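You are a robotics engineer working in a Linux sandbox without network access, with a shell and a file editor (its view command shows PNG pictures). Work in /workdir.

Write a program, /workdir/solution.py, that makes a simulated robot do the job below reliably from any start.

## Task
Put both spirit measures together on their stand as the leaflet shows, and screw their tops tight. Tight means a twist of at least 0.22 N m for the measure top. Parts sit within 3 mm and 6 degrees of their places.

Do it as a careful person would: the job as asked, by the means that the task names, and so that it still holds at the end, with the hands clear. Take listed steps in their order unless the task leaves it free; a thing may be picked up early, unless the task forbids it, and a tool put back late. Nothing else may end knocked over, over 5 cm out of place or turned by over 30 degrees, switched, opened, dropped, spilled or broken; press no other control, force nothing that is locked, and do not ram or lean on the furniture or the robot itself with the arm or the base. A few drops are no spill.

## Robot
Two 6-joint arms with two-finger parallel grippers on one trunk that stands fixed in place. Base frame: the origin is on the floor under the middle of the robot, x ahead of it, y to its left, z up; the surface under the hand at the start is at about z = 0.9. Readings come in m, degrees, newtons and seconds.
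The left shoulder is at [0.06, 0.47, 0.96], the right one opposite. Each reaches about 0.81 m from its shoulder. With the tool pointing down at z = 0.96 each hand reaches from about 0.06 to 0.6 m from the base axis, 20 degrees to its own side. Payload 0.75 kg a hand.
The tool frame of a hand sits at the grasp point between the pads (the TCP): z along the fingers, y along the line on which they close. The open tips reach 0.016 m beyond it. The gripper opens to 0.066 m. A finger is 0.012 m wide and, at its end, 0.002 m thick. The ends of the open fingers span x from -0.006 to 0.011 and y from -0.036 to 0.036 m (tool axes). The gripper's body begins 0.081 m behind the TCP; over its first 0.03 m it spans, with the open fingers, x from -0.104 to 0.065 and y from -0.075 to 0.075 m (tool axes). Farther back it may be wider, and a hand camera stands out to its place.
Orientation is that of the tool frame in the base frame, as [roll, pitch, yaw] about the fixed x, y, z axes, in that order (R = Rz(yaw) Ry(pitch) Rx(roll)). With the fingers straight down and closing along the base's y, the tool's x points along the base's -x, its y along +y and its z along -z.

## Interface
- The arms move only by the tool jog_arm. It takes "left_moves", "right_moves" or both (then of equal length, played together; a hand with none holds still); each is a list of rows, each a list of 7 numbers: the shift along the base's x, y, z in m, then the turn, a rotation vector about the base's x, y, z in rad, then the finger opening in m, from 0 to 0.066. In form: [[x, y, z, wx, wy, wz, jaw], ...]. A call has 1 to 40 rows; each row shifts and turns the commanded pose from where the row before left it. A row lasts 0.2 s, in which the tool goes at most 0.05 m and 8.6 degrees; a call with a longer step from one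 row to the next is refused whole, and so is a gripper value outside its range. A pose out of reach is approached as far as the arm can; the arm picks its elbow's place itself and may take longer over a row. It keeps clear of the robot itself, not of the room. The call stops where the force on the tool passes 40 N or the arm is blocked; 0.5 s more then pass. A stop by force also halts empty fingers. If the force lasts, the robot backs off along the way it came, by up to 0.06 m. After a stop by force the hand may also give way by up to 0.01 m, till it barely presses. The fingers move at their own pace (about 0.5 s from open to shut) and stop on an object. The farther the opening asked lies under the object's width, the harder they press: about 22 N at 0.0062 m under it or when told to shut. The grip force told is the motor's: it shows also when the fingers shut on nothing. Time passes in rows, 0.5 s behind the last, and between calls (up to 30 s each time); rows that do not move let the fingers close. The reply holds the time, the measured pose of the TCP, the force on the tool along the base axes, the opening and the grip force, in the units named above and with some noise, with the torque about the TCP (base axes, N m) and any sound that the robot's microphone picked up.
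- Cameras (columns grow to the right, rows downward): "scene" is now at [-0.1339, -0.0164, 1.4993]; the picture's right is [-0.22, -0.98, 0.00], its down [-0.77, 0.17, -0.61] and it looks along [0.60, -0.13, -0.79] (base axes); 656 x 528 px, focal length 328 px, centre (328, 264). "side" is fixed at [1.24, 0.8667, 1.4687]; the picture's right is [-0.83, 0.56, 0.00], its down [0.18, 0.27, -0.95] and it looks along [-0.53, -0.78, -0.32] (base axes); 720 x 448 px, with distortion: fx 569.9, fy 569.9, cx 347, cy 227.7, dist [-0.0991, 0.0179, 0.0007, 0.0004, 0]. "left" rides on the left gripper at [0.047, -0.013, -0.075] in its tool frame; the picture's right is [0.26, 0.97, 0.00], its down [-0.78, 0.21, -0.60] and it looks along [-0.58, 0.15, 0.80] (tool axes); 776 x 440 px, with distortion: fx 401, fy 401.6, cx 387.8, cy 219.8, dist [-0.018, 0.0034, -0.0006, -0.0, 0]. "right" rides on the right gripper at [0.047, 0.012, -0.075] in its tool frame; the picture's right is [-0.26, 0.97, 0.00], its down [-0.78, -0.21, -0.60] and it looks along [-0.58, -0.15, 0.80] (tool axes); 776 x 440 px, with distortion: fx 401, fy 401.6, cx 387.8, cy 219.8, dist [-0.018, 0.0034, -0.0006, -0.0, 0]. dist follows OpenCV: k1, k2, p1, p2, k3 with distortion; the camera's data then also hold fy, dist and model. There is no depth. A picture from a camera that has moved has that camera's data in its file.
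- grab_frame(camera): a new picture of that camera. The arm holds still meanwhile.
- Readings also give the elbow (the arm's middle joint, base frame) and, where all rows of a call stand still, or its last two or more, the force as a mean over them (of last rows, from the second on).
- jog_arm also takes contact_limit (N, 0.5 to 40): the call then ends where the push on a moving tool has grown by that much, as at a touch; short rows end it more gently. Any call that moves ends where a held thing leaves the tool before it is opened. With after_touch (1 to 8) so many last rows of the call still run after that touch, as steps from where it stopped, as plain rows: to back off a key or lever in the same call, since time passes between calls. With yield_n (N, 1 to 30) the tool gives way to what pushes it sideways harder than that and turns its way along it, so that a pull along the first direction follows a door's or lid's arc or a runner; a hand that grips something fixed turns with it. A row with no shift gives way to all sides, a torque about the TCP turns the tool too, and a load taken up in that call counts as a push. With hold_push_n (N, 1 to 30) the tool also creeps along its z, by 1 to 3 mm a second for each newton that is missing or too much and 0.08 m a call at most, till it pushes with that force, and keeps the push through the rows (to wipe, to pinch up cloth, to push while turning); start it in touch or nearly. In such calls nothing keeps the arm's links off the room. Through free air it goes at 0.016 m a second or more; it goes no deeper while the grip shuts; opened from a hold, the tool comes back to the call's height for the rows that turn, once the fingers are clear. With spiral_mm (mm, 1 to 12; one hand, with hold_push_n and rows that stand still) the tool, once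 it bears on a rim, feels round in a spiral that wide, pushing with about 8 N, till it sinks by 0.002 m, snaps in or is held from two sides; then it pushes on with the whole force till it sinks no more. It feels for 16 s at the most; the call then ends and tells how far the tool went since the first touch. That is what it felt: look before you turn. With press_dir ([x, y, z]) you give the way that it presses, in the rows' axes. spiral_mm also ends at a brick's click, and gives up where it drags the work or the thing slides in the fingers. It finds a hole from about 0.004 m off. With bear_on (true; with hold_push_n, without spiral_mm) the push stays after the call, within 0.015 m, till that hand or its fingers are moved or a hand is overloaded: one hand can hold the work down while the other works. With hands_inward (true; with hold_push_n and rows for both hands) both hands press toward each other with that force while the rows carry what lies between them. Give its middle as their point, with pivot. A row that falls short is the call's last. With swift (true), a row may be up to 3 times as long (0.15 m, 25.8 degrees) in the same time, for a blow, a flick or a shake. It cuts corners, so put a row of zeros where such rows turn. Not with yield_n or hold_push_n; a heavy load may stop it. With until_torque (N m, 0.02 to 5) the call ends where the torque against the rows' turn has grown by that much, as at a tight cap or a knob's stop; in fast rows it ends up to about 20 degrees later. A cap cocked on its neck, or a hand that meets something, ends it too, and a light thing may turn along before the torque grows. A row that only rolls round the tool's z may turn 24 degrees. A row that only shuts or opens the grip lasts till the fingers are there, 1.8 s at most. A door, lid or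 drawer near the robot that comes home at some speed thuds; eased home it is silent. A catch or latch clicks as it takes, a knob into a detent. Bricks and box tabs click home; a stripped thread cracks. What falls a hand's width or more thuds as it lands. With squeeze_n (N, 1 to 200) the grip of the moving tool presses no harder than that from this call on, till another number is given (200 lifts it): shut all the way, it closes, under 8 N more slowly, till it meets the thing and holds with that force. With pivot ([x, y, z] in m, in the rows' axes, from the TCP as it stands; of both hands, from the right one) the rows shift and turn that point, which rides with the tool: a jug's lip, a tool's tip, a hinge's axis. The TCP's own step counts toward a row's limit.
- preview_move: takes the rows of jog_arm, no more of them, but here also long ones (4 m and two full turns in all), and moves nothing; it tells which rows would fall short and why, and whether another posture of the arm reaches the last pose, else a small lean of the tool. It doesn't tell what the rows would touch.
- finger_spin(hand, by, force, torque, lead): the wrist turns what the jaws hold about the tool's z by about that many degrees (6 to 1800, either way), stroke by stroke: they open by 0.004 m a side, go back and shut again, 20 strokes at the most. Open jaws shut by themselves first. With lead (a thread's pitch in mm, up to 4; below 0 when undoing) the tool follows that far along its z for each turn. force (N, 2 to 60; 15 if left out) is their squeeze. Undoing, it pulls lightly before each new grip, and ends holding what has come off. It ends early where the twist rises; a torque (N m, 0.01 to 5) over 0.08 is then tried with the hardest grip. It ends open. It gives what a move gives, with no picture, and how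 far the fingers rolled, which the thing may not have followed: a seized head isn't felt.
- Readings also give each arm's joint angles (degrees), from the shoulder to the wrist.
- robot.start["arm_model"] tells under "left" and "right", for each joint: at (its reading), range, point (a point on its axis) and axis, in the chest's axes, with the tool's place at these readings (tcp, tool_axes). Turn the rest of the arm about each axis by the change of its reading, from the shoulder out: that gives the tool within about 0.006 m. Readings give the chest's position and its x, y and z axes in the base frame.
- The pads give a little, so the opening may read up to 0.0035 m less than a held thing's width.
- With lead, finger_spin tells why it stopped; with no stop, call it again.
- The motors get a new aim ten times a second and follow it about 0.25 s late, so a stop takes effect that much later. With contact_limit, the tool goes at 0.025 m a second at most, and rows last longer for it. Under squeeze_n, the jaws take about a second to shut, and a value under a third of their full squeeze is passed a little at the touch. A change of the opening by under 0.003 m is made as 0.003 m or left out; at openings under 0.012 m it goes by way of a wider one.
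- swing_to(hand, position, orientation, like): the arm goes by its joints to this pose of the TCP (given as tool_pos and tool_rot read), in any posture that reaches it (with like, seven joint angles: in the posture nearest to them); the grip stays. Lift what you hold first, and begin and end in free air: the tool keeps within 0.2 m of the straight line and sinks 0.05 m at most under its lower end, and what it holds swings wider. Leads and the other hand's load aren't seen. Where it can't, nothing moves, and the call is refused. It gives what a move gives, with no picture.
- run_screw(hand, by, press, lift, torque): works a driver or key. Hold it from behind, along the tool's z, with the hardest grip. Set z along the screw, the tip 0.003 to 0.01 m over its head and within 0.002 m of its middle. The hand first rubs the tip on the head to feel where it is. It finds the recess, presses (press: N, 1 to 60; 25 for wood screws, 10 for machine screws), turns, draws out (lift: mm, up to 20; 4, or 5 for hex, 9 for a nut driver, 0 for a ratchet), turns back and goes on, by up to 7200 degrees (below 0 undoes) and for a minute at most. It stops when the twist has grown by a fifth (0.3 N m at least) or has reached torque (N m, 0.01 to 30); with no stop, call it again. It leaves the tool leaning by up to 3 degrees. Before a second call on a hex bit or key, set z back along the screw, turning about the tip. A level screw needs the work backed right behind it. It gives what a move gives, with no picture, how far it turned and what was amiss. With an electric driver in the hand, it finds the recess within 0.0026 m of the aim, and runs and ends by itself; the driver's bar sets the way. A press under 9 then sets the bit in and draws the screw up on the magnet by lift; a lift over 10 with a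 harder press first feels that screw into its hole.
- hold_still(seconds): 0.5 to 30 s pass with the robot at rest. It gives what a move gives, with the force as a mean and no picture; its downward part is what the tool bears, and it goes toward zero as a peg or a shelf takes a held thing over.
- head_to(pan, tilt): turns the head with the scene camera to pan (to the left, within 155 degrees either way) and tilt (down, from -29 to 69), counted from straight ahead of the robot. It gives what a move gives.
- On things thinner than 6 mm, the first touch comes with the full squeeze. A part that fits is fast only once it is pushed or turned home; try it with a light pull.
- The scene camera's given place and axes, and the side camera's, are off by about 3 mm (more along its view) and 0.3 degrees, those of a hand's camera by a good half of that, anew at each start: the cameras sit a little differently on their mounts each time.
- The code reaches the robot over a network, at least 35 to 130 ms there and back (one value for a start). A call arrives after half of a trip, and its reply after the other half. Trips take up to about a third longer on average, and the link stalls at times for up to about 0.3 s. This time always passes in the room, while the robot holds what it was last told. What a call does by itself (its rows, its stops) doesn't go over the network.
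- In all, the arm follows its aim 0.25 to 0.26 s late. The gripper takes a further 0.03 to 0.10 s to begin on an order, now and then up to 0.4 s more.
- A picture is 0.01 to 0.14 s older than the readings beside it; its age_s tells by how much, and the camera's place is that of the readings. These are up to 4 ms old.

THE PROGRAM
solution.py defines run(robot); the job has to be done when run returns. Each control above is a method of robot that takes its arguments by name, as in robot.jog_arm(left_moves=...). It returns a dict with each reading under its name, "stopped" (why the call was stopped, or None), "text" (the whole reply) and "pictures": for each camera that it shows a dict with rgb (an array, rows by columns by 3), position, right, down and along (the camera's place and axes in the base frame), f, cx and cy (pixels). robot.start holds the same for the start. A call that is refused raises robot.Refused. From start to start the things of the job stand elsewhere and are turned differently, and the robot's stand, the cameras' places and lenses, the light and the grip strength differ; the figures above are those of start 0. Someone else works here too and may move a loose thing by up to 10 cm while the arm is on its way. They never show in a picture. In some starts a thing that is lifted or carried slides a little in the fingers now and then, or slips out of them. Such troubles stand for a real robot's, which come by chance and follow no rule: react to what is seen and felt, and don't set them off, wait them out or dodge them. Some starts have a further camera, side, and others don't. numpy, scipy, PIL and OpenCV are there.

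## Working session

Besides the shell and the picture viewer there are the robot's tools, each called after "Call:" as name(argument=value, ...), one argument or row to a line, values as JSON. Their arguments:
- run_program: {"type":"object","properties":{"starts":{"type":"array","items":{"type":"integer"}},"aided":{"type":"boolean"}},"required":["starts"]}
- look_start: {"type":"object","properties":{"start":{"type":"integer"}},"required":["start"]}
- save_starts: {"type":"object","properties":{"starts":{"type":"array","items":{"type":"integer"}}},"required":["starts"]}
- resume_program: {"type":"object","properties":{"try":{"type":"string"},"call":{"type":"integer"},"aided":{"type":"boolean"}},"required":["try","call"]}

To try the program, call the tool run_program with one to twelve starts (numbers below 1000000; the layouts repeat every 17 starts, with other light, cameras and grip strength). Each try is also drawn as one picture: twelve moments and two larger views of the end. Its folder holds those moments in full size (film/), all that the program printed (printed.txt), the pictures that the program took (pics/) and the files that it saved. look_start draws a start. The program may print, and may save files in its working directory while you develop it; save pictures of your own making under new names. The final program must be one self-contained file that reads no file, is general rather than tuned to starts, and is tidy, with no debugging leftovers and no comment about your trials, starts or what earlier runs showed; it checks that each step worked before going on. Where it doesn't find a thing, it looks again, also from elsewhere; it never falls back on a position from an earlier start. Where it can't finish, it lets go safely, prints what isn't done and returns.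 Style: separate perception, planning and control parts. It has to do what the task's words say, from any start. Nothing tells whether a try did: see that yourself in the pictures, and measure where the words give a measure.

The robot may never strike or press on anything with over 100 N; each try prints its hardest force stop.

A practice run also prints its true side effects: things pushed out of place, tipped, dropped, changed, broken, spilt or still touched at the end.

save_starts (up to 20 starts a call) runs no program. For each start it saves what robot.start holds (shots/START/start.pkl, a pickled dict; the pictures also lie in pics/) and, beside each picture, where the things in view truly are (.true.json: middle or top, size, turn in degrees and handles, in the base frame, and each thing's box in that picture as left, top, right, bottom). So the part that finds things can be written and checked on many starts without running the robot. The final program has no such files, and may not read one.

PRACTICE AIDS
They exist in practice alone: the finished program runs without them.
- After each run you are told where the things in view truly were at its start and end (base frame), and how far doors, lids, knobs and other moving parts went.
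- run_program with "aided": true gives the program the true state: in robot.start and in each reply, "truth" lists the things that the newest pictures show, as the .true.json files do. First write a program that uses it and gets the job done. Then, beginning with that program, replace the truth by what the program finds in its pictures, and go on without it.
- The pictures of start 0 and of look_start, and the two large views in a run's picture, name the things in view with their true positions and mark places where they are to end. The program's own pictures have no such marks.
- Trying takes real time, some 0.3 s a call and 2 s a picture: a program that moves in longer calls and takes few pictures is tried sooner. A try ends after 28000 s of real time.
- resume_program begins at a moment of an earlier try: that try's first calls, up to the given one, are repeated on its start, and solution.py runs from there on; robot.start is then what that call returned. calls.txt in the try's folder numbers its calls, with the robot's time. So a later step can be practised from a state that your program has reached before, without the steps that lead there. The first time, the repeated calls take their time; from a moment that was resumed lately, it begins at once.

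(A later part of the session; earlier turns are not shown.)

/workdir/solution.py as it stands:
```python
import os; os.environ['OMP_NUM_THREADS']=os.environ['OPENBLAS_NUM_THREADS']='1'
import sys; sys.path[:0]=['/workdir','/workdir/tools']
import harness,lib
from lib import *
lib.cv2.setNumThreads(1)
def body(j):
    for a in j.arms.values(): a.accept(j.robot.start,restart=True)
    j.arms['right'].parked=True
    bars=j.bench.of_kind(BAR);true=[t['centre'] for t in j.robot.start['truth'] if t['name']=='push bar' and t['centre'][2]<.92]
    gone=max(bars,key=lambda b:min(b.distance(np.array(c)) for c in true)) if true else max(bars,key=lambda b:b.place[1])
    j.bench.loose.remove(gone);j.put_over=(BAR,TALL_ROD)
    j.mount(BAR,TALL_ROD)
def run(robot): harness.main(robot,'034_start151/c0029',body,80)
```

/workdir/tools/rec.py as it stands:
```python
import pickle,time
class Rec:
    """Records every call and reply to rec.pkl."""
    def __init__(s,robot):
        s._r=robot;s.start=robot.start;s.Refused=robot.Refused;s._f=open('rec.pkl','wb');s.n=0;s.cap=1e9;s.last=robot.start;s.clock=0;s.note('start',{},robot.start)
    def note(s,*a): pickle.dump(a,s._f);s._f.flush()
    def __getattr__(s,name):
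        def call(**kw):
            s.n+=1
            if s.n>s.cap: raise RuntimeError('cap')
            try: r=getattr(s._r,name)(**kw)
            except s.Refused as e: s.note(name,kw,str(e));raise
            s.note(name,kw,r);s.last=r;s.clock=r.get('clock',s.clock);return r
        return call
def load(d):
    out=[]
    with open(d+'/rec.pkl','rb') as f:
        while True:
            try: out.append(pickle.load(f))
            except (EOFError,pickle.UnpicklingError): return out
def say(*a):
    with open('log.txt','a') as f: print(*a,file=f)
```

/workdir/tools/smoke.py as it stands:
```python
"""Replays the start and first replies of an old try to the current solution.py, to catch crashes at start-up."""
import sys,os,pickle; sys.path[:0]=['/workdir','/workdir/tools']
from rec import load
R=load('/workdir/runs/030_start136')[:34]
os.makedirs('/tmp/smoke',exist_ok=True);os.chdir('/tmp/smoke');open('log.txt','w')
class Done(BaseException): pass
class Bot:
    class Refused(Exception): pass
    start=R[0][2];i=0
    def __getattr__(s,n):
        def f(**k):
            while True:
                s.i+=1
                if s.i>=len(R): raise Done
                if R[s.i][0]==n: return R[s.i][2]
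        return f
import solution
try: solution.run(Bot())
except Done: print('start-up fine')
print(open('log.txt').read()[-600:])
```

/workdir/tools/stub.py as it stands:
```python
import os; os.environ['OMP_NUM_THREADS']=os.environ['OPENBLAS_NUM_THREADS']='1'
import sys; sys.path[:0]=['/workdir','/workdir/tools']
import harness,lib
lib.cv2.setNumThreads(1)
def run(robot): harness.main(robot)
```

Call:
resume_program(
  try="034_start151",
  call=66,
  aided=true,
)

```text
start 151: the program ran to its end; ended at 244 s after 35 calls; force stops 1, the hardest at 43 N; side effects: none; picture: runs/040_start151/film.png
truly, at the start (base frame, m): measure stand middle [0.452, 0.132, 0.976], turned 77.0 degrees; push bar middle [0.365, -0.101, 0.906], turned -131.0 degrees; spring middle [0.494, 0.351, 0.909], turned -4.0 degrees; valve body middle [0.43, -0.188, 0.913], turned -94.0 degrees; seal ring middle [0.513, -0.371, 0.915], turned -106.0 degrees; plunger middle [0.308, 0.25, 0.91], turned 88.0 degrees; short chamber middle [0.41, 0.279, 0.921], turned -151.0 degrees; cork collar middle [0.339, -0.226, 0.91], turned -21.0 degrees; push bar middle [0.329, 0.158, 0.906], turned 106.0 degrees; spring middle [0.528, 0.303, 0.909], turned 42.0 degrees; valve body middle [0.44, -0.09, 0.913], turned 178.0 degrees; seal ring middle [0.493, -0.443, 0.915], turned -106.0 degrees; plunger middle [0.429, -0.033, 0.91], turned 93.0 degrees; tall chamber middle [0.507, -0.187, 0.934], turned 125.0 degrees; cork collar middle [0.458, -0.305, 0.91], turned 115.0 degrees; measure top middle [0.35, -0.3, 0.918], turned -178.0 degrees
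truly, at the end (base frame, m): measure stand middle [0.447, 0.104, 0.976], turned 73.0 degrees; push bar middle [0.365, -0.101, 0.906], turned -131.0 degrees; spring middle [0.494, 0.351, 0.909], turned -4.0 degrees; valve body middle [0.43, -0.188, 0.913], turned -94.0 degrees; seal ring middle [0.513, -0.371, 0.915], turned -106.0 degrees; plunger middle [0.308, 0.25, 0.91], turned 88.0 degrees; short chamber middle [0.41, 0.279, 0.921], turned -151.0 degrees; cork collar middle [0.339, -0.226, 0.91], turned -21.0 degrees; push bar middle [0.462, 0.153, 0.928], turned -107.0 degrees; spring middle [0.528, 0.303, 0.909], turned 42.0 degrees; valve body middle [0.44, -0.09, 0.913], turned 178.0 degrees; seal ring middle [0.493, -0.443, 0.915], turned -106.0 degrees; plunger middle [0.429, -0.033, 0.91], turned 93.0 degrees; tall chamber middle [0.507, -0.187, 0.934], turned 125.0 degrees; cork collar middle [0.458, -0.305, 0.91], turned 115.0 degrees; measure top middle [0.35, -0.3, 0.918], turned -178.0 degrees
Not done: push bar on the 25 ml rod, spring on the 25 ml rod, spring on the 50 ml rod, valve body on the 25 ml rod, valve body on the 50 ml rod, seal ring on the 25 ml rod, seal ring on the 50 ml rod, plunger on the 25 ml rod, plunger on the 50 ml rod, short chamber on the 25 ml rod, tall chamber on the 50 ml rod, measure top on the 25 ml rod, measure top on the 50 ml rod, cork collar on the 25 ml rod, cork collar on the 50 ml rod
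```

```bash
cd /workdir; cut -c1-200 runs/040_start151/log.txt | head -60
```

```text
  29     0 == push bar 50 ml
  31   181   stand 2mm sup 0.28 share 0.95 off 6.8 yaw -2.5
  31   181   stand 10mm sup 0.79 share 0.74 off 29.4 yaw -3.6
  31   181   seat 1.15 [ 0.4  0.6  1.2 -2.6  2.3 59.3] [([0.463, 0.153, 0.928], -47.0, 0)]
  33   184   stand 2mm sup 0.85 share 0.77 off 0.3 yaw 0.0
  33   184   seat 1.08 [ 0.1  1.3  0.6  0.  -2.  61.1] [([0.463, 0.153, 0.928], -47.0, 0)]
  33   184 !! Setback advance the part is not on its seat
  33   184   draw back
  35   187 pick push bar left [464.1 155.8] [28.1 35. ]
  37   190   see 0.98 (0.36) (0.36) [-1.3  0.3  0.4] 
  39   192   see 1.01 (0.25) (0.36) [ 0.6 -0.5 -0. ] 
  41   196   reach 2 [ 0.3 -0.1  0.6]
  45   201   held 0.55 0.61 [ 0.8 -0.1 -0.6 -0.1 -0.   0.7] gap 23.2
  47   207   held 0.53 0.54 [-0.1 -0.  -0.4  0.6 -1.  -1.6] gap 23.2
  47   207   stand 2mm sup 0.83 share 0.39 off 2.3 yaw -0.1
  50   214   reach 2 [-0.3 -0.4  0.7]
  51   216   rim 152 [-0.4  0.2  4.7] -> [ -0.5   0.  -10. ]
  55   223   reach 4 [-0.2 -0.5 -0.6]
  57   229   ~ 4s dz -7.6 stopped in row 2 (left hand): it sank and bears again, or is held from two sides; the commanded pose is now th ['the left tool went since the first touch: [-0.001, 0.0019, -0
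  57   229   rim 52 [-0.6  0.1  3.4] -> [ 0.   0.5 -9.2]
  58   231   let go [ 0.2  0.4 24.8] gap 23.2
  63   239   stand 2mm sup 0.86 share 0.94 off 1.5 yaw -0.1
  63   239   seat 1.17 [ 0.7 -0.  -1.9 -0.7 -1.   0.7] [([0.462, 0.153, 0.928], -107.0, 0)]
  64   244 end cpu 5
```

```bash
cd /workdir; cp tools/stub.py solution.py; timeout 250 python tools/smoke.py 2>&1 | tail -3 & timeout 400 python tools/mock.py 030_start135/c0033 0 0 2>&1 | tail -2; wait; grep -c . /tmp/mock0/log.txt; grep '!!\|Error' /tmp/mock0/log.txt | head -5; rm -rf src_041; cp -r src src_041
```

```text
CRASH
030_start135/c0033 0 248 s 0 setbacks
  29    65 pick push bar left [297.5 146.7] [12.5 30. ]
  32   102   see 1.00 (0.24) (0.26) [2.4 0.1 0.4] 

137
    if s.n>s.cap: raise RuntimeError('cap')
RuntimeError: cap
```

```bash
cd /workdir; grep -n 'harness.main' tools/mock.py; sed -i 's/harness.main(\(.*\))$/harness.main(\1,cap=3000)/' tools/mock.py; grep -n 'harness.main' tools/mock.py; (timeout 500 python tools/mock.py 030_start133/c0031 1 0.05 2>&1 | tail -2 | cut -c1-300) & timeout 500 python tools/mock.py 030_start135/c0033 0 0 2>&1 | tail -2| cut -c1-300; wait; grep -h 'Error' /tmp/mock[01]/log.txt | head -5
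```

```text
59:harness.main(m,ck);print(ck,seed,m.t.__round__(),'s',sum('!!' in l for l in open('log.txt')),'setbacks')
59:harness.main(m,ck);print(ck,seed,m.t.__round__(),'s',sum('!!' in l for l in open('log.txt')),'setbacks',cap=3000)
                       ~~~~~^^^^^^^^^^^^^^^^^^^^^^^^^^^^^^^^^^^^^^^^^^^^^^^^^^^^^^^^^^^^^^^^^^^^^^^^^^^^^^^^^^^^^^^^^
TypeError: print() got an unexpected keyword argument 'cap'
                       ~~~~~^^^^^^^^^^^^^^^^^^^^^^^^^^^^^^^^^^^^^^^^^^^^^^^^^^^^^^^^^^^^^^^^^^^^^^^^^^^^^^^^^^^^^^^^^
TypeError: print() got an unexpected keyword argument 'cap'
    if s.n>s.cap: raise RuntimeError('cap')
RuntimeError: cap
    if s.n>s.cap: raise RuntimeError('cap')
RuntimeError: cap
```

```bash
cd /workdir; sed -i 's/harness.main(m,ck);/harness.main(m,ck,cap=3000);/; s/,cap=3000)$/)/' tools/mock.py; (timeout 500 python tools/mock.py 030_start133/c0031 1 0.05 2>&1 | tail -2 | cut -c1-300) & timeout 500 python tools/mock.py 030_start135/c0033 0 0 2>&1 | tail -2| cut -c1-300; wait; grep -h 'Error' /tmp/mock[01]/log.txt | head -5; cat solution.py
```

```text
Both measures are put together and their tops are tight.
030_start135/c0033 0 895 s 0 setbacks
Not done: tall chamber on the 50 ml rod, measure top on the 25 ml rod, measure top on the 50 ml rod, cork collar on the 25 ml rod, cork collar on the 50 ml rod
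030_start133/c0031 1 1276 s 13 setbacks
import os; os.environ['OMP_NUM_THREADS']=os.environ['OPENBLAS_NUM_THREADS']='1'
import sys; sys.path[:0]=['/workdir','/workdir/tools']
import harness,lib
lib.cv2.setNumThreads(1)
def run(robot): harness.main(robot)
```

```bash
cd /workdir; grep '!!' /tmp/mock1/log.txt | cut -c1-150 | tail -14; tail -12 /tmp/mock1/log.txt | cut -c1-150; cat tools/mock.py | sed -n 1,58p
```

```text
 148   199 !! Setback pick_up the part is not where it was
 232   345 !! Setback put_on the part could not be put on as it was held
 238   351 !! Setback pick_up the part is not where it was
 280   420 !! Setback put_on the part could not be put on as it was held
 310   464 !! Setback pick_up the part is not where it was
 341   515 !! Setback pick_up the part is not where it was
 355   541 !! Setback look_at_load the part is gone from the fingers
 362   567 !! stop mock stop
 362   567 !! Bump pick_up mock stop
 472   776 !! Setback pick_up the part is not where it was
 584   948 !! Setback search a tall chamber is not to be found
 674  1104 !! Setback search a tall chamber is not to be found
 764  1272 !! Stuck search a tall chamber is not to be found
 746  1251   discover 1 [] doubt []
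 748  1253   discover 1 [] doubt []
 750  1256   discover 1 [] doubt []
 752  1259   discover 1 [] doubt []
 754  1262   discover 1 [] doubt []
 756  1264   discover 1 [] doubt []
 758  1266   discover 1 [] doubt []
 760  1268   discover 1 [] doubt []
 762  1270   discover 1 [] doubt []
 764  1272   discover 1 [] doubt []
 764  1272 !! Stuck search a tall chamber is not to be found
 765  1276 end cpu 33
"""mock.py CK [seed p]: runs the whole Job on an ideal robot with faked perception (with failures of chance p), to catch crashes."""
import sys,os,pickle; sys.path[:0]=['/workdir','/workdir/tools']
os.environ['OMP_NUM_THREADS']=os.environ['OPENBLAS_NUM_THREADS']='1'
import harness,lib; from lib import *
ck=sys.argv[1];seed=int(sys.argv[2]) if len(sys.argv)>2 else 0;p=float(sys.argv[3]) if len(sys.argv)>3 else 0
rng=np.random.default_rng(seed);bad=lambda k=1:rng.random()<p*k
start=pickle.load(open('/workdir/runs/'+ck.split('/')[0]+'/rec.pkl','rb'))[2]
W={'width':.013,'turned':0};lost=[]
class Mock:
    class Refused(Exception): pass
    def __init__(s): s.start=start;s.t=0;s.pose=None
    def reply(s,**k):
        r={'clock':s.t,'stopped':None,'text':'','pictures':{}}
        for h in HANDS: r[h+'_tool_pos']=s.pose[h][:3,3];r[h+'_tool_rot']=Rotation.from_matrix(s.pose[h][:3,:3]).as_euler('xyz',degrees=True);r[h+'_finger_gap']=s.gap[h]
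        for h in HANDS: r[h+'_torque']=np.array([0,0,0.03+max(W['turned']-1090,0)*.016*(s.gap[h]<.05)])
        return r|k
    def jog_arm(s,**k):
        for h in HANDS:
            rows=k.get(h+'_moves',[]);assert len(rows)<=40
            for r in rows:
                r=np.array(r);assert length(r[:3])<=.05 and length(r[3:6])<=8.6*DEG and 0<=r[6]<=.066,r
                s.pose[h]=nudged(s.pose[h],r[:6]);s.t+=.2
                if 'until_torque' in k:
                    W['turned']-=r[5]/DEG
                    if W['turned']>1098 and k['until_torque']<.2: return s.reply(stopped='the torque grew')
                s.gap[h]=r[6] or (W['width'] if s.gap[h] and not bad(.02) else 0)
        s.t+=.6
        return s.reply(stopped='mock stop' if bad(.1) else None)
    def grab_frame(s,camera): return s.reply(pictures={camera:start['pictures'][camera]})
    def head_to(s,**k): return s.reply()
    def hold_still(s,**k): return s.reply()
    def finger_spin(s,hand,by,**k):
        assert 6<=by<=1800;by=min(by,1120-W['turned']);W['turned']+=by;s.pose[hand]=s.pose[hand]@pose(rotation=turn(2,by*DEG));s.gap[hand]=.052;s.t+=15
        return s.reply(stopped='rose to the torque' if W['turned']>=1119 else None)|{'fingers rolled':by}
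m=Mock()
def init(j):
    if m.pose is None: m.pose={h:a.command.copy() for h,a in j.arms.items()};m.gap={h:.066 for h in HANDS}
    for a in j.arms.values(): a.reply=m.reply();a.slack*=0
Arm.PLAY=Arm.PLAY*0;lib.sag_of=lambda q:0*q
def pk(j,pick):
    W['width']=pick.thing.kind.width*pick.thing.kind.squash-.001;W['thing']=pick.thing
    if pick.thing.kind is TOP: W['turned']=0
harness.hook(Job,'pick_up',pk);harness.hook(Job,'drag',lambda *a:W.update(width=.012));harness.hook(Job,'work',init)
fit=Fit(pose((0,0,.1)),np.zeros((6,7)),1,1);harness.G['fits']=[fit]*4;harness.overlay=lambda *a,**k:0;harness.save=lambda *a:0
def confirm(b,v,t):
    if bad(): b.loose.remove(t);return False
    return True
def discover(b,views,low,high,needed=.8):
    t=W.get('thing')
    if t and b.missing(t.kind) and not t.rod and not bad(4): b.loose.append(t)
    elif t and b.missing(t.kind) and t.rod: b.loose.append(Thing(t.kind,np.r_[b.bare[rng.integers(len(b.bare))],0],UPRIGHT))
    return [Thing(t.kind,t.place+(.02,0,0),UPRIGHT)] if t and b.missing(t.kind) else []
Bench.confirm=confirm;Bench.discover=discover;Bench.review=lambda *a:bad();Bench.sight_held=lambda b,v,k,h:nudged(h,rng.normal(size=6)*[.001,.0002,.001,.005,.02,.01])
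Bench.stand_in_place=lambda *a:not bad();Bench.track_stand=lambda *a:not bad();Bench.find_stand=lambda *a:True;Bench.stand_seen_by=lambda *a:not bad()
Bench.sight_mounted=lambda b,v,k,r:(np.float64(.3 if bad(2) else 1),pose((0,0,.01 if bad(3) else 0)))
Bench.covers=lambda b,v,pts:length(pts-pts[:1])<.1 if len(pts) else np.zeros(0,bool)
d=f'/tmp/mock{seed}';os.makedirs(d,exist_ok=True);os.chdir(d);open('log.txt','w')
harness.Rec.note=lambda *a:0
```

Call:
run_program(
  starts=[156,157,158,159,160,161,162,163,164,165,166,167],
  aided=false,
)

```text
start 156: the program ran to its end; ended at 1617 s after 832 calls; force stops 0; side effects: none; picture: runs/041_start156/film.png
truly, at the start (base frame, m): measure stand middle [0.56, 0.067, 0.976], turned -82.0 degrees; push bar middle [0.577, 0.421, 0.906], turned 13.0 degrees; spring middle [0.478, 0.063, 0.909], turned -160.0 degrees; valve body middle [0.636, -0.435, 0.913], turned -163.0 degrees; seal ring middle [0.537, -0.32, 0.915], turned -103.0 degrees; plunger middle [0.425, -0.079, 0.91], turned 97.0 degrees; short chamber middle [0.496, 0.212, 0.921], turned 78.0 degrees; cork collar middle [0.442, -0.167, 0.91], turned -172.0 degrees; push bar middle [0.428, 0.118, 0.906], turned -77.0 degrees; spring middle [0.479, 0.12, 0.909], turned 3.0 degrees; valve body middle [0.434, -0.23, 0.913], turned 3.0 degrees; seal ring middle [0.519, -0.393, 0.915], turned -103.0 degrees; plunger middle [0.523, 0.303, 0.91], turned -34.0 degrees; tall chamber middle [0.599, -0.174, 0.934], turned 106.0 degrees; cork collar middle [0.424, -0.371, 0.91], turned 165.0 degrees; measure top middle [0.492, -0.474, 0.918], turned -101.0 degrees
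truly, at the end (base frame, m): measure stand middle [0.451, -0.247, 0.976], turned -105.0 degrees; push bar middle [0.438, -0.297, 0.928], turned 73.0 degrees; spring middle [0.464, -0.197, 0.943], turned 164.0 degrees; valve body middle [0.438, -0.297, 0.966], turned -122.0 degrees; seal ring middle [0.464, -0.197, 0.969], turned -146.0 degrees; plunger middle [0.464, -0.197, 0.989], turned 85.0 degrees; short chamber middle [0.464, -0.197, 0.993], turned 36.0 degrees; cork collar middle [0.438, -0.297, 1.063], turned 156.0 degrees; push bar middle [0.464, -0.197, 0.928], turned -105.0 degrees; spring middle [0.438, -0.297, 0.943], turned -35.0 degrees; valve body middle [0.464, -0.197, 0.966], turned -13.0 degrees; seal ring middle [0.437, -0.297, 0.969], turned -156.0 degrees; plunger middle [0.438, -0.297, 0.989], turned -78.0 degrees; tall chamber middle [0.438, -0.297, 1.006], turned 86.0 degrees; cork collar middle [0.464, -0.196, 1.037], turned 179.0 degrees; measure top middle [0.464, -0.196, 1.032], turned -84.0 degrees
Both measures are put together and their tops are tight.

start 157: the program ran to its end; ended at 1484 s after 747 calls; force stops 0; side effects: none; picture: runs/041_start157/film.png
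truly, at the start (base frame, m): measure stand middle [0.393, 0.022, 0.976], turned 101.0 degrees; push bar middle [0.29, -0.003, 0.906], turned 107.0 degrees; spring middle [0.303, 0.281, 0.909], turned 26.0 degrees; valve body middle [0.288, -0.38, 0.913], turned 178.0 degrees; seal ring middle [0.469, -0.411, 0.915], turned -76.0 degrees; plunger middle [0.267, 0.135, 0.91], turned -117.0 degrees; short chamber middle [0.385, 0.299, 0.921], turned 102.0 degrees; cork collar middle [0.352, -0.513, 0.91], turned 37.0 degrees; push bar middle [0.327, -0.261, 0.906], turned 132.0 degrees; spring middle [0.327, 0.225, 0.909], turned -14.0 degrees; valve body middle [0.438, -0.179, 0.913], turned 65.0 degrees; seal ring middle [0.486, -0.484, 0.915], turned -76.0 degrees; plunger middle [0.326, 0.165, 0.91], turned -125.0 degrees; tall chamber middle [0.357, -0.15, 0.934], turned 163.0 degrees; cork collar middle [0.251, -0.483, 0.91], turned 35.0 degrees; measure top middle [0.499, -0.572, 0.918], turned -51.0 degrees
truly, at the end (base frame, m): measure stand middle [0.341, -0.156, 0.976], turned 87.0 degrees; push bar middle [0.344, -0.104, 0.928], turned 85.0 degrees; spring middle [0.344, -0.104, 0.943], turned -47.0 degrees; valve body middle [0.344, -0.104, 0.966], turned -148.0 degrees; seal ring middle [0.344, -0.104, 0.969], turned 52.0 degrees; plunger middle [0.339, -0.207, 0.989], turned -155.0 degrees; short chamber middle [0.339, -0.207, 0.993], turned 43.0 degrees; cork collar middle [0.344, -0.103, 1.063], turned 88.0 degrees; push bar middle [0.338, -0.207, 0.928], turned -95.0 degrees; spring middle [0.338, -0.207, 0.943], turned -60.0 degrees; valve body middle [0.339, -0.207, 0.966], turned 68.0 degrees; seal ring middle [0.338, -0.207, 0.969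], turned 40.0 degrees; plunger middle [0.344, -0.104, 0.989], turned -154.0 degrees; tall chamber middle [0.344, -0.104, 1.006], turned 139.0 degrees; cork collar middle [0.338, -0.207, 1.037], turned 81.0 degrees; measure top middle [0.344, -0.104, 1.058], turned -5.0 degrees
Both measures are put together and their tops are tight.

start 158: the program ran to its end; ended at 374 s after 178 calls; force stops 0; side effects: none; picture: runs/041_start158/film.png
truly, at the start (base frame, m): measure stand middle [0.459, -0.036, 0.976], turned -95.0 degrees; push bar middle [0.351, 0.01, 0.906], turned -100.0 degrees; spring middle [0.43, 0.219, 0.909], turned -159.0 degrees; valve body middle [0.444, -0.32, 0.913], turned -130.0 degrees; seal ring middle [0.437, -0.394, 0.915], turned -107.0 degrees; plunger middle [0.34, 0.262, 0.91], turned -130.0 degrees; short chamber middle [0.349, 0.142, 0.921], turned -89.0 degrees; cork collar middle [0.482, -0.541, 0.91], turned 32.0 degrees; push bar middle [0.363, -0.19, 0.906], turned 83.0 degrees; spring middle [0.343, -0.058, 0.909], turned -2.0 degrees; valve body middle [0.519, -0.479, 0.913], turned -104.0 degrees; seal ring middle [0.415, -0.466, 0.915], turned -107.0 degrees; plunger middle [0.497, 0.289, 0.91], turned 98.0 degrees; tall chamber middle [0.33, -0.37, 0.934], turned 10.0 degrees; cork collar middle [0.436, -0.595, 0.91], turned -31.0 degrees; measure top middle [0.48, -0.213, 0.918], turned 116.0 degrees
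truly, at the end (base frame, m): measure stand middle [0.405, -0.184, 0.976], turned -100.0 degrees; push bar middle [0.414, -0.132, 0.928], turned -109.0 degrees; spring middle [0.43, 0.219, 0.909], turned -159.0 degrees; valve body middle [0.444, -0.32, 0.913], turned -130.0 degrees; seal ring middle [0.437, -0.394, 0.915], turned -107.0 degrees; plunger middle [0.34, 0.262, 0.91], turned -130.0 degrees; short chamber middle [0.349, 0.142, 0.921], turned -89.0 degrees; cork collar middle [0.482, -0.541, 0.91], turned 32.0 degrees; push bar middle [0.367, -0.325, 0.906], turned 7.0 degrees; spring middle [0.326, -0.256, 0.909], turned -79.0 degrees; valve body middle [0.519, -0.479, 0.913], turned -104.0 degrees; seal ring middle [0.415, -0.466, 0.915], turned -107.0 degrees; plunger middle [0.497, 0.289, 0.91], turned 98.0 degrees; tall chamber middle [0.33, -0.37, 0.934], turned 10.0 degrees; cork collar middle [0.436, -0.595, 0.91], turned -31.0 degrees; measure top middle [0.497, -0.253, 0.918], turned 126.0 degrees
Cannot finish: no push bar can be brought to the 25 ml rod
Not done: push bar on the 25 ml rod, push bar on the 50 ml rod, spring on the 25 ml rod, spring on the 50 ml rod, valve body on the 25 ml rod, valve body on the 50 ml rod, seal ring on the 25 ml rod, seal ring on the 50 ml rod, plunger on the 25 ml rod, plunger on the 50 ml rod, short chamber on the 25 ml rod, tall chamber on the 50 ml rod, measure top on the 25 ml rod, measure top on the 50 ml rod, cork collar on the 25 ml rod, cork collar on the 50 ml rod

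start 159: the program ran to its end; ended at 1472 s after 732 calls; force stops 0; side effects: none; picture: runs/041_start159/film.png
truly, at the start (base frame, m): measure stand middle [0.386, 0.065, 0.976], turned -86.0 degrees; push bar middle [0.273, 0.044, 0.906], turned 67.0 degrees; spring middle [0.337, 0.279, 0.909], turned 91.0 degrees; valve body middle [0.455, -0.524, 0.913], turned 45.0 degrees; seal ring middle [0.409, -0.351, 0.915], turned -96.0 degrees; plunger middle [0.349, -0.068, 0.91], turned 1.0 degrees; short chamber middle [0.29, 0.256, 0.921], turned 81.0 degrees; cork collar middle [0.271, -0.526, 0.91], turned 22.0 degrees; push bar middle [0.426, 0.216, 0.906], turned -38.0 degrees; spring middle [0.304, 0.174, 0.909], turned 97.0 degrees; valve body middle [0.325, -0.297, 0.913], turned 76.0 degrees; seal ring middle [0.402, -0.425, 0.915], turned -96.0 degrees; plunger middle [0.449, 0.303, 0.91], turned 14.0 degrees; tall chamber middle [0.277, -0.056, 0.934], turned -116.0 degrees; cork collar middle [0.269, -0.293, 0.91], turned -72.0 degrees; measure top middle [0.355, -0.503, 0.918], turned -93.0 degrees
truly, at the end (base frame, m): measure stand middle [0.371, -0.127, 0.976], turned -84.0 degrees; push bar middle [0.366, -0.075, 0.928], turned 95.0 degrees; spring middle [0.377, -0.178, 0.943], turned 178.0 degrees; valve body middle [0.377, -0.178, 0.966], turned 98.0 degrees; seal ring middle [0.365, -0.075, 0.969], turned -129.0 degrees; plunger middle [0.366, -0.075, 0.989], turned 29.0 degrees; short chamber middle [0.365, -0.075, 0.993], turned 76.0 degrees; cork collar middle [0.377, -0.178, 1.063], turned 78.0 degrees; push bar middle [0.377, -0.178, 0.928], turned -82.0 degrees; spring middle [0.365, -0.075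, 0.943], turned 46.0 degrees; valve body middle [0.365, -0.075, 0.966], turned 94.0 degrees; seal ring middle [0.377, -0.178, 0.969], turned -139.0 degrees; plunger middle [0.377, -0.178, 0.989], turned -53.0 degrees; tall chamber middle [0.377, -0.178, 1.006], turned -109.0 degrees; cork collar middle [0.365, -0.075, 1.037], turned -59.0 degrees; measure top middle [0.377, -0.179, 1.058], turned -63.0 degrees
Both measures are put together and their tops are tight.

start 160: the program ran to its end; ended at 1273 s after 623 calls; force stops 0; side effects: none; picture: runs/041_start160/film.png
truly, at the start (base frame, m): measure stand middle [0.407, -0.019, 0.976], turned -91.0 degrees; push bar middle [0.387, 0.135, 0.906], turned -166.0 degrees; spring middle [0.448, 0.189, 0.909], turned 46.0 degrees; valve body middle [0.382, -0.418, 0.913], turned -172.0 degrees; seal ring middle [0.473, -0.437, 0.915], turned -83.0 degrees; plunger middle [0.279, 0.325, 0.91], turned 152.0 degrees; short chamber middle [0.392, 0.355, 0.921], turned 40.0 degrees; cork collar middle [0.284, -0.354, 0.91], turned 48.0 degrees; push bar middle [0.309, -0.08, 0.906], turned -43.0 degrees; spring middle [0.314, 0.182, 0.909], turned 78.0 degrees; valve body middle [0.403, -0.218, 0.913], turned 13.0 degrees; seal ring middle [0.482, -0.511, 0.915], turned -83.0 degrees; plunger middle [0.386, 0.238, 0.91], turned -18.0 degrees; tall chamber middle [0.286, -0.556, 0.934], turned 17.0 degrees; cork collar middle [0.277, -0.442, 0.91], turned -160.0 degrees; measure top middle [0.435, -0.302, 0.918], turned -129.0 degrees
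truly, at the end (base frame, m): measure stand middle [0.342, -0.139, 0.976], turned -105.0 degrees; push bar middle [0.329, -0.189, 0.928], turned -106.0 degrees; spring middle [0.33, -0.19, 0.943], turned 60.0 degrees; valve body middle [0.355, -0.089, 0.966], turned -130.0 degrees; seal ring middle [0.329, -0.189, 0.969], turned 46.0 degrees; plunger middle [0.329, -0.189, 0.989], turned 163.0 degrees; short chamber middle [0.354, -0.089, 0.993], turned -6.0 degrees; cork collar middle [0.355, -0.089, 1.037], turned 73.0 degrees; push bar middle [0.356, -0.089, 0.928], turned -108.0 degrees; spring middle [0.356, -0.089, 0.943], turned 68.0 degrees; valve body middle [0.329, -0.19, 0.966], turned 43.0 degrees; seal ring middle [0.355, -0.089, 0.969], turned 50.0 degrees; plunger middle [0.355, -0.089, 0.989], turned -47.0 degrees; tall chamber middle [0.329, -0.189, 1.006], turned 84.0 degrees; cork collar middle [0.329, -0.19, 1.063], turned -122.0 degrees; measure top middle [0.329, -0.189, 1.058], turned -125.0 degrees
Both measures are put together and their tops are tight.

start 161: the program ran to its end; ended at 1269 s after 614 calls; force stops 0; side effects: none; picture: runs/041_start161/film.png
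truly, at the start (base frame, m): measure stand middle [0.421, -0.023, 0.976], turned 93.0 degrees; push bar middle [0.309, 0.153, 0.906], turned -86.0 degrees; spring middle [0.34, 0.081, 0.909], turned 93.0 degrees; valve body middle [0.433, -0.282, 0.913], turned 5.0 degrees; seal ring middle [0.45, -0.46, 0.915], turned -104.0 degrees; plunger middle [0.418, 0.172, 0.91], turned 26.0 degrees; short chamber middle [0.312, 0.296, 0.921], turned 152.0 degrees; cork collar middle [0.457, -0.358, 0.91], turned 167.0 degrees; push bar middle [0.33, -0.01, 0.906], turned 125.0 degrees; spring middle [0.362, 0.151, 0.909], turned 37.0 degrees; valve body middle [0.282, -0.591, 0.913], turned -17.0 degrees; seal ring middle [0.433, -0.533, 0.915], turned -104.0 degrees; plunger middle [0.398, -0.175, 0.91], turned 51.0 degrees; tall chamber middle [0.471, -0.609, 0.934], turned 5.0 degrees; cork collar middle [0.346, -0.176, 0.91], turned 177.0 degrees; measure top middle [0.305, -0.288, 0.918], turned 70.0 degrees
truly, at the end (base frame, m): measure stand middle [0.413, -0.22, 0.976], turned 91.0 degrees; push bar middle [0.412, -0.167, 0.928], turned -93.0 degrees; spring middle [0.413, -0.272, 0.943], turned 65.0 degrees; valve body middle [0.413, -0.272, 0.966], turned 8.0 degrees; seal ring middle [0.413, -0.272, 0.969], turned -151.0 degrees; plunger middle [0.412, -0.168, 0.989], turned -12.0 degrees; short chamber middle [0.414, -0.271, 0.993], turned 91.0 degrees; cork collar middle [0.412, -0.167, 1.063], turned 148.0 degrees; push bar middle [0.413, -0.272, 0.928], turned 92.0 degrees; spring middle [0.412, -0.168, 0.943], turned -3.0 degrees; valve body middle [0.412, -0.167, 0.966], turned 52.0 degrees; seal ring middle [0.412, -0.167, 0.969], turned -140.0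 degrees; plunger middle [0.414, -0.271, 0.989], turned 34.0 degrees; tall chamber middle [0.412, -0.168, 1.006], turned 65.0 degrees; cork collar middle [0.413, -0.272, 1.037], turned 176.0 degrees; measure top middle [0.412, -0.168, 1.058], turned 44.0 degrees
Both measures are put together and their tops are tight.

start 162: the program ran to its end; ended at 2427 s after 1300 calls; force stops 0; side effects: cup tipped; cup was pushed out of place; ms top1 is still touched; picture: runs/041_start162/film.png
truly, at the start (base frame, m): measure stand middle [0.383, 0.025, 0.976], turned -97.0 degrees; push bar middle [0.287, 0.024, 0.906], turned -69.0 degrees; spring middle [0.389, 0.223, 0.909], turned 119.0 degrees; valve body middle [0.361, -0.375, 0.913], turned -96.0 degrees; seal ring middle [0.451, -0.419, 0.915], turned -85.0 degrees; plunger middle [0.405, 0.366, 0.91], turned -78.0 degrees; short chamber middle [0.33, 0.203, 0.921], turned -126.0 degrees; cork collar middle [0.443, -0.604, 0.91], turned -88.0 degrees; push bar middle [0.439, -0.156, 0.906], turned 85.0 degrees; spring middle [0.395, 0.309, 0.909], turned -84.0 degrees; valve body middle [0.282, -0.417, 0.913], turned -1.0 degrees; seal ring middle [0.458, -0.494, 0.915], turned -85.0 degrees; plunger middle [0.455, -0.009, 0.91], turned 179.0 degrees; tall chamber middle [0.314, -0.142, 0.934], turned 142.0 degrees; cork collar middle [0.392, -0.17, 0.91], turned -90.0 degrees; measure top middle [0.313, -0.215, 0.918], turned 74.0 degrees
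truly, at the end (base frame, m): measure stand middle [0.38, -0.139, 0.976], turned -86.0 degrees; push bar middle [0.376, -0.087, 0.928], turned -84.0 degrees; spring middle [0.376, -0.087, 0.943], turned 139.0 degrees; valve body middle [0.377, -0.087, 0.966], turned -44.0 degrees; seal ring middle [0.384, -0.19, 0.97], turned -137.0 degrees; plunger middle [0.383, -0.191, 0.989], turned -142.0 degrees; short chamber middle [0.377, -0.087, 0.993], turned -152.0 degrees; cork collar middle [0.443, -0.604, 0.91], turned -88.0 degrees; push bar middle [0.384, -0.191, 0.928], turned 94.0 degrees; spring middle [0.383, -0.191, 0.943], turned -141.0 degrees; valve body middle [0.384, -0.191, 0.966], turned 29.0 degrees; seal ring middle [0.376, -0.087, 0.97], turned 50.0 degrees; plunger middle [0.376, -0.087, 0.989], turned 157.0 degrees; tall chamber middle [0.384, -0.191, 1.006], turned 132.0 degrees; cork collar middle [0.44, -0.251, 0.91], turned -72.0 degrees; measure top middle [0.376, -0.087, 1.032], turned 126.0 degrees
CRASH

start 163: the program ran to its end; ended at 1372 s after 661 calls; force stops 0; side effects: none; picture: runs/041_start163/film.png
truly, at the start (base frame, m): measure stand middle [0.355, 0.031, 0.976], turned -77.0 degrees; push bar middle [0.482, 0.294, 0.906], turned -99.0 degrees; spring middle [0.264, 0.234, 0.909], turned -69.0 degrees; valve body middle [0.423, -0.299, 0.913], turned 5.0 degrees; seal ring middle [0.459, -0.436, 0.915], turned -112.0 degrees; plunger middle [0.27, 0.003, 0.91], turned 173.0 degrees; short chamber middle [0.442, 0.19, 0.921], turned -86.0 degrees; cork collar middle [0.417, -0.133, 0.91], turned 179.0 degrees; push bar middle [0.453, -0.218, 0.906], turned -120.0 degrees; spring middle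 [0.441, 0.087, 0.909], turned -126.0 degrees; valve body middle [0.368, -0.201, 0.913], turned 142.0 degrees; seal ring middle [0.431, -0.506, 0.915], turned -112.0 degrees; plunger middle [0.447, 0.004, 0.91], turned -166.0 degrees; tall chamber middle [0.432, -0.361, 0.934], turned -100.0 degrees; cork collar middle [0.29, -0.277, 0.91], turned 74.0 degrees; measure top middle [0.323, -0.44, 0.918], turned -114.0 degrees
truly, at the end (base frame, m): 
Cannot finish: a valve body is not to be found
Not done: valve body on the 25 ml rod, valve body on the 50 ml rod, seal ring on the 25 ml rod, seal ring on the 50 ml rod, plunger on the 25 ml rod, plunger on the 50 ml rod, short chamber on the 25 ml rod, tall chamber on the 50 ml rod, measure top on the 25 ml rod, measure top on the 50 ml rod, cork collar on the 25 ml rod, cork collar on the 50 ml rod

start 164: the program ran to its end; ended at 1597 s after 801 calls; force stops 1, the hardest at 40 N; side effects: none; picture: runs/041_start164/film.png
truly, at the start (base frame, m): measure stand middle [0.458, -0.013, 0.976], turned -90.0 degrees; push bar middle [0.312, -0.203, 0.906], turned -72.0 degrees; spring middle [0.362, 0.177, 0.909], turned -21.0 degrees; valve body middle [0.39, -0.296, 0.913], turned 150.0 degrees; seal ring middle [0.516, -0.458, 0.915], turned -107.0 degrees; plunger middle [0.32, 0.025, 0.91], turned -49.0 degrees; short chamber middle [0.418, 0.168, 0.921], turned 91.0 degrees; cork collar middle [0.344, -0.386, 0.91], turned -113.0 degrees; push bar middle [0.304, -0.061, 0.906], turned -127.0 degrees; spring middle [0.368, -0.114, 0.909], turned 135.0 degrees; valve body middle [0.418, -0.594, 0.913], turned -130.0 degrees; seal ring middle [0.495, -0.529, 0.915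], turned -107.0 degrees; plunger middle [0.405, 0.283, 0.91], turned -117.0 degrees; tall chamber middle [0.473, -0.358, 0.934], turned -1.0 degrees; cork collar middle [0.55, -0.595, 0.91], turned 110.0 degrees; measure top middle [0.467, -0.202, 0.918], turned -151.0 degrees
truly, at the end (base frame, m): measure stand middle [0.471, -0.254, 0.976], turned -87.0 degrees; push bar middle [0.468, -0.202, 0.928], turned -88.0 degrees; spring middle [0.474, -0.306, 0.943], turned -74.0 degrees; valve body middle [0.475, -0.306, 0.966], turned 114.0 degrees; seal ring middle [0.468, -0.203, 0.969], turned -159.0 degrees; plunger middle [0.468, -0.203, 0.989], turned -87.0 degrees; short chamber middle [0.469, -0.203, 0.993], turned 32.0 degrees; cork collar middle [0.468, -0.202, 1.037], turned -96.0 degrees; push bar middle [0.475, -0.306, 0.928], turned -87.0 degrees; spring middle [0.469, -0.203, 0.943], turned 107.0 degrees; valve body middle [0.468, -0.203, 0.966], turned -87.0 degrees; seal ring middle [0.475, -0.307, 0.969], turned -159.0 degrees; plunger middle [0.474, -0.306, 0.989], turned 174.0 degrees; tall chamber middle [0.474, -0.306, 1.006], turned 4.0 degrees; cork collar middle [0.474, -0.306, 1.063], turned 166.0 degrees; measure top middle [0.468, -0.202, 1.032], turned 153.0 degrees
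Both measures are put together and their tops are tight.

start 165: the program ran to its end; ended at 1276 s after 628 calls; force stops 0; side effects: cup was pushed out of place; picture: runs/041_start165/film.png
truly, at the start (base frame, m): measure stand middle [0.415, 0.073, 0.976], turned -92.0 degrees; push bar middle [0.265, 0.103, 0.906], turned -99.0 degrees; spring middle [0.346, 0.193, 0.909], turned -82.0 degrees; valve body middle [0.297, -0.326, 0.913], turned -64.0 degrees; seal ring middle [0.469, -0.362, 0.915], turned -71.0 degrees; plunger middle [0.319, 0.107, 0.91], turned -125.0 degrees; short chamber middle [0.397, 0.394, 0.921], turned 114.0 degrees; cork collar middle [0.319, -0.15, 0.91], turned -45.0 degrees; push bar middle [0.45, -0.223, 0.906], turned 124.0 degrees; spring middle [0.523, 0.306, 0.909], turned 29.0 degrees; valve body middle [0.383, -0.35, 0.913], turned -29.0 degrees; seal ring middle [0.493, -0.433, 0.915], turned -71.0 degrees; plunger middle [0.418, 0.208, 0.91], turned 22.0 degrees; tall chamber middle [0.397, -0.086, 0.934], turned -61.0 degrees; cork collar middle [0.323, -0.481, 0.91], turned 119.0 degrees; measure top middle [0.301, -0.039, 0.918], turned 172.0 degrees
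truly, at the end (base frame, m): measure stand middle [0.357, -0.159, 0.976], turned -105.0 degrees; push bar middle [0.371, -0.108, 0.928], turned -107.0 degrees; spring middle [0.371, -0.109, 0.943], turned -98.0 degrees; valve body middle [0.371, -0.108, 0.966], turned -46.0 degrees; seal ring middle [0.344, -0.209, 0.969], turned -3.0 degrees; plunger middle [0.371, -0.109, 0.989], turned -138.0 degrees; short chamber middle [0.371, -0.109, 0.993], turned 96.0 degrees; cork collar middle [0.344, -0.209, 1.063], turned -33.0 degrees; push bar middle [0.344, -0.209, 0.928], turned 77.0 degrees; spring middle [0.343, -0.21, 0.943], turned 4.0 degrees; valve body middle [0.344, -0.209, 0.966], turned -51.0 degrees; seal ring middle [0.371, -0.108, 0.969], turned 49.0 degrees; plunger middle [0.344, -0.209, 0.989], turned -7.0 degrees; tall chamber middle [0.344, -0.209, 1.006], turned -135.0 degrees; cork collar middle [0.371, -0.108, 1.037], turned 169.0 degrees; measure top middle [0.344, -0.209, 1.058], turned 95.0 degrees
Both measures are put together and their tops are tight.

start 166: the program ran to its end; ended at 1464 s after 722 calls; force stops 0; side effects: none; picture: runs/041_start166/film.png
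truly, at the start (base frame, m): measure stand middle [0.41, 0.092, 0.976], turned -88.0 degrees; push bar middle [0.267, 0.081, 0.906], turned -77.0 degrees; spring middle [0.27, 0.244, 0.909], turned -117.0 degrees; valve body middle [0.375, -0.044, 0.913], turned 88.0 degrees; seal ring middle [0.446, -0.381, 0.915], turned -100.0 degrees; plunger middle [0.342, 0.235, 0.91], turned 43.0 degrees; short chamber middle [0.28, -0.031, 0.921], turned 61.0 degrees; cork collar middle [0.329, -0.441, 0.91], turned -92.0 degrees; push bar middle [0.426, -0.231, 0.906], turned 19.0 degrees; spring middle [0.451, 0.246, 0.909], turned -80.0 degrees; valve body middle [0.449, -0.563, 0.913], turned 34.0 degrees; seal ring middle [0.432, -0.455, 0.915], turned -100.0 degrees; plunger middle [0.336, 0.158, 0.91], turned -8.0 degrees; tall chamber middle [0.416, -0.125, 0.934], turned 34.0 degrees; cork collar middle [0.506, -0.411, 0.91], turned -167.0 degrees; measure top middle [0.332, -0.348, 0.918], turned 35.0 degrees
truly, at the end (base frame, m): measure stand middle [0.378, -0.166, 0.976], turned -92.0 degrees; push bar middle [0.38, -0.114, 0.928], turned -95.0 degrees; spring middle [0.377, -0.218, 0.943], turned -144.0 degrees; valve body middle [0.379, -0.114, 0.966], turned 82.0 degrees; seal ring middle [0.379, -0.114, 0.969], turned -133.0 degrees; plunger middle [0.377, -0.218, 0.989], turned 5.0 degrees; short chamber middle [0.379, -0.114, 0.993], turned 46.0 degrees; cork collar middle [0.377, -0.218, 1.063], turned -67.0 degrees; push bar middle [0.377, -0.218, 0.928], turned 88.0 degrees; spring middle [0.379, -0.114, 0.943], turned -99.0 degrees; valve body middle [0.377, -0.217, 0.966], turned 101.0 degrees; seal ring middle [0.377, -0.217, 0.969],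 turned -143.0 degrees; plunger middle [0.379, -0.114, 0.989], turned -26.0 degrees; tall chamber middle [0.378, -0.218, 1.006], turned 27.0 degrees; cork collar middle [0.379, -0.114, 1.037], turned -129.0 degrees; measure top middle [0.38, -0.114, 1.032], turned 40.0 degrees
Both measures are put together and their tops are tight.

start 167: the program ran to its end; ended at 1415 s after 707 calls; force stops 0; side effects: none; picture: runs/041_start167/film.png
truly, at the start (base frame, m): measure stand middle [0.399, 0.004, 0.976], turned -91.0 degrees; push bar middle [0.321, -0.201, 0.906], turned -127.0 degrees; spring middle [0.378, 0.166, 0.909], turned -145.0 degrees; valve body middle [0.427, -0.17, 0.913], turned 131.0 degrees; seal ring middle [0.42, -0.46, 0.915], turned -77.0 degrees; plunger middle [0.306, 0.27, 0.91], turned -141.0 degrees; short chamber middle [0.382, 0.235, 0.921], turned -170.0 degrees; cork collar middle [0.388, -0.623, 0.91], turned 71.0 degrees; push bar middle [0.297, 0.055, 0.906], turned -30.0 degrees; spring middle [0.281, 0.176, 0.909], turned -139.0 degrees; valve body middle [0.323, -0.346, 0.913], turned -8.0 degrees; seal ring middle [0.437, -0.533, 0.915], turned -77.0 degrees; plunger middle [0.423, 0.161, 0.91], turned 4.0 degrees; tall chamber middle [0.343, -0.48, 0.934], turned 161.0 degrees; cork collar middle [0.267, -0.493, 0.91], turned 9.0 degrees; measure top middle [0.408, -0.269, 0.918], turned 139.0 degrees
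truly, at the end (base frame, m): measure stand middle [0.349, -0.131, 0.976], turned -99.0 degrees; push bar middle [0.341, -0.183, 0.928], turned -98.0 degrees; spring middle [0.341, -0.183, 0.943], turned 156.0 degrees; valve body middle [0.357, -0.08, 0.966], turned 140.0 degrees; seal ring middle [0.341, -0.182, 0.969], turned 43.0 degrees; plunger middle [0.357, -0.08, 0.989], turned -165.0 degrees; short chamber middle [0.357, -0.08, 0.993], turned 168.0 degrees; cork collar middle [0.341, -0.183, 1.063], turned 156.0 degrees; push bar middle [0.357, -0.08, 0.928], turned -101.0 degrees; spring middle [0.356, -0.08, 0.943], turned -146.0 degrees; valve body middle [0.341, -0.182, 0.966], turned 10.0 degrees; seal ring middle [0.357, -0.08, 0.969], turned 49.0 degrees; plunger middle [0.341, -0.183, 0.989], turned 10.0 degrees; tall chamber middle [0.341, -0.182, 1.006], turned -153.0 degrees; cork collar middle [0.357, -0.08, 1.037], turned 53.0 degrees; measure top middle [0.357, -0.08, 1.032], turned 129.0 degrees
Both measures are put together and their tops are tight.
```

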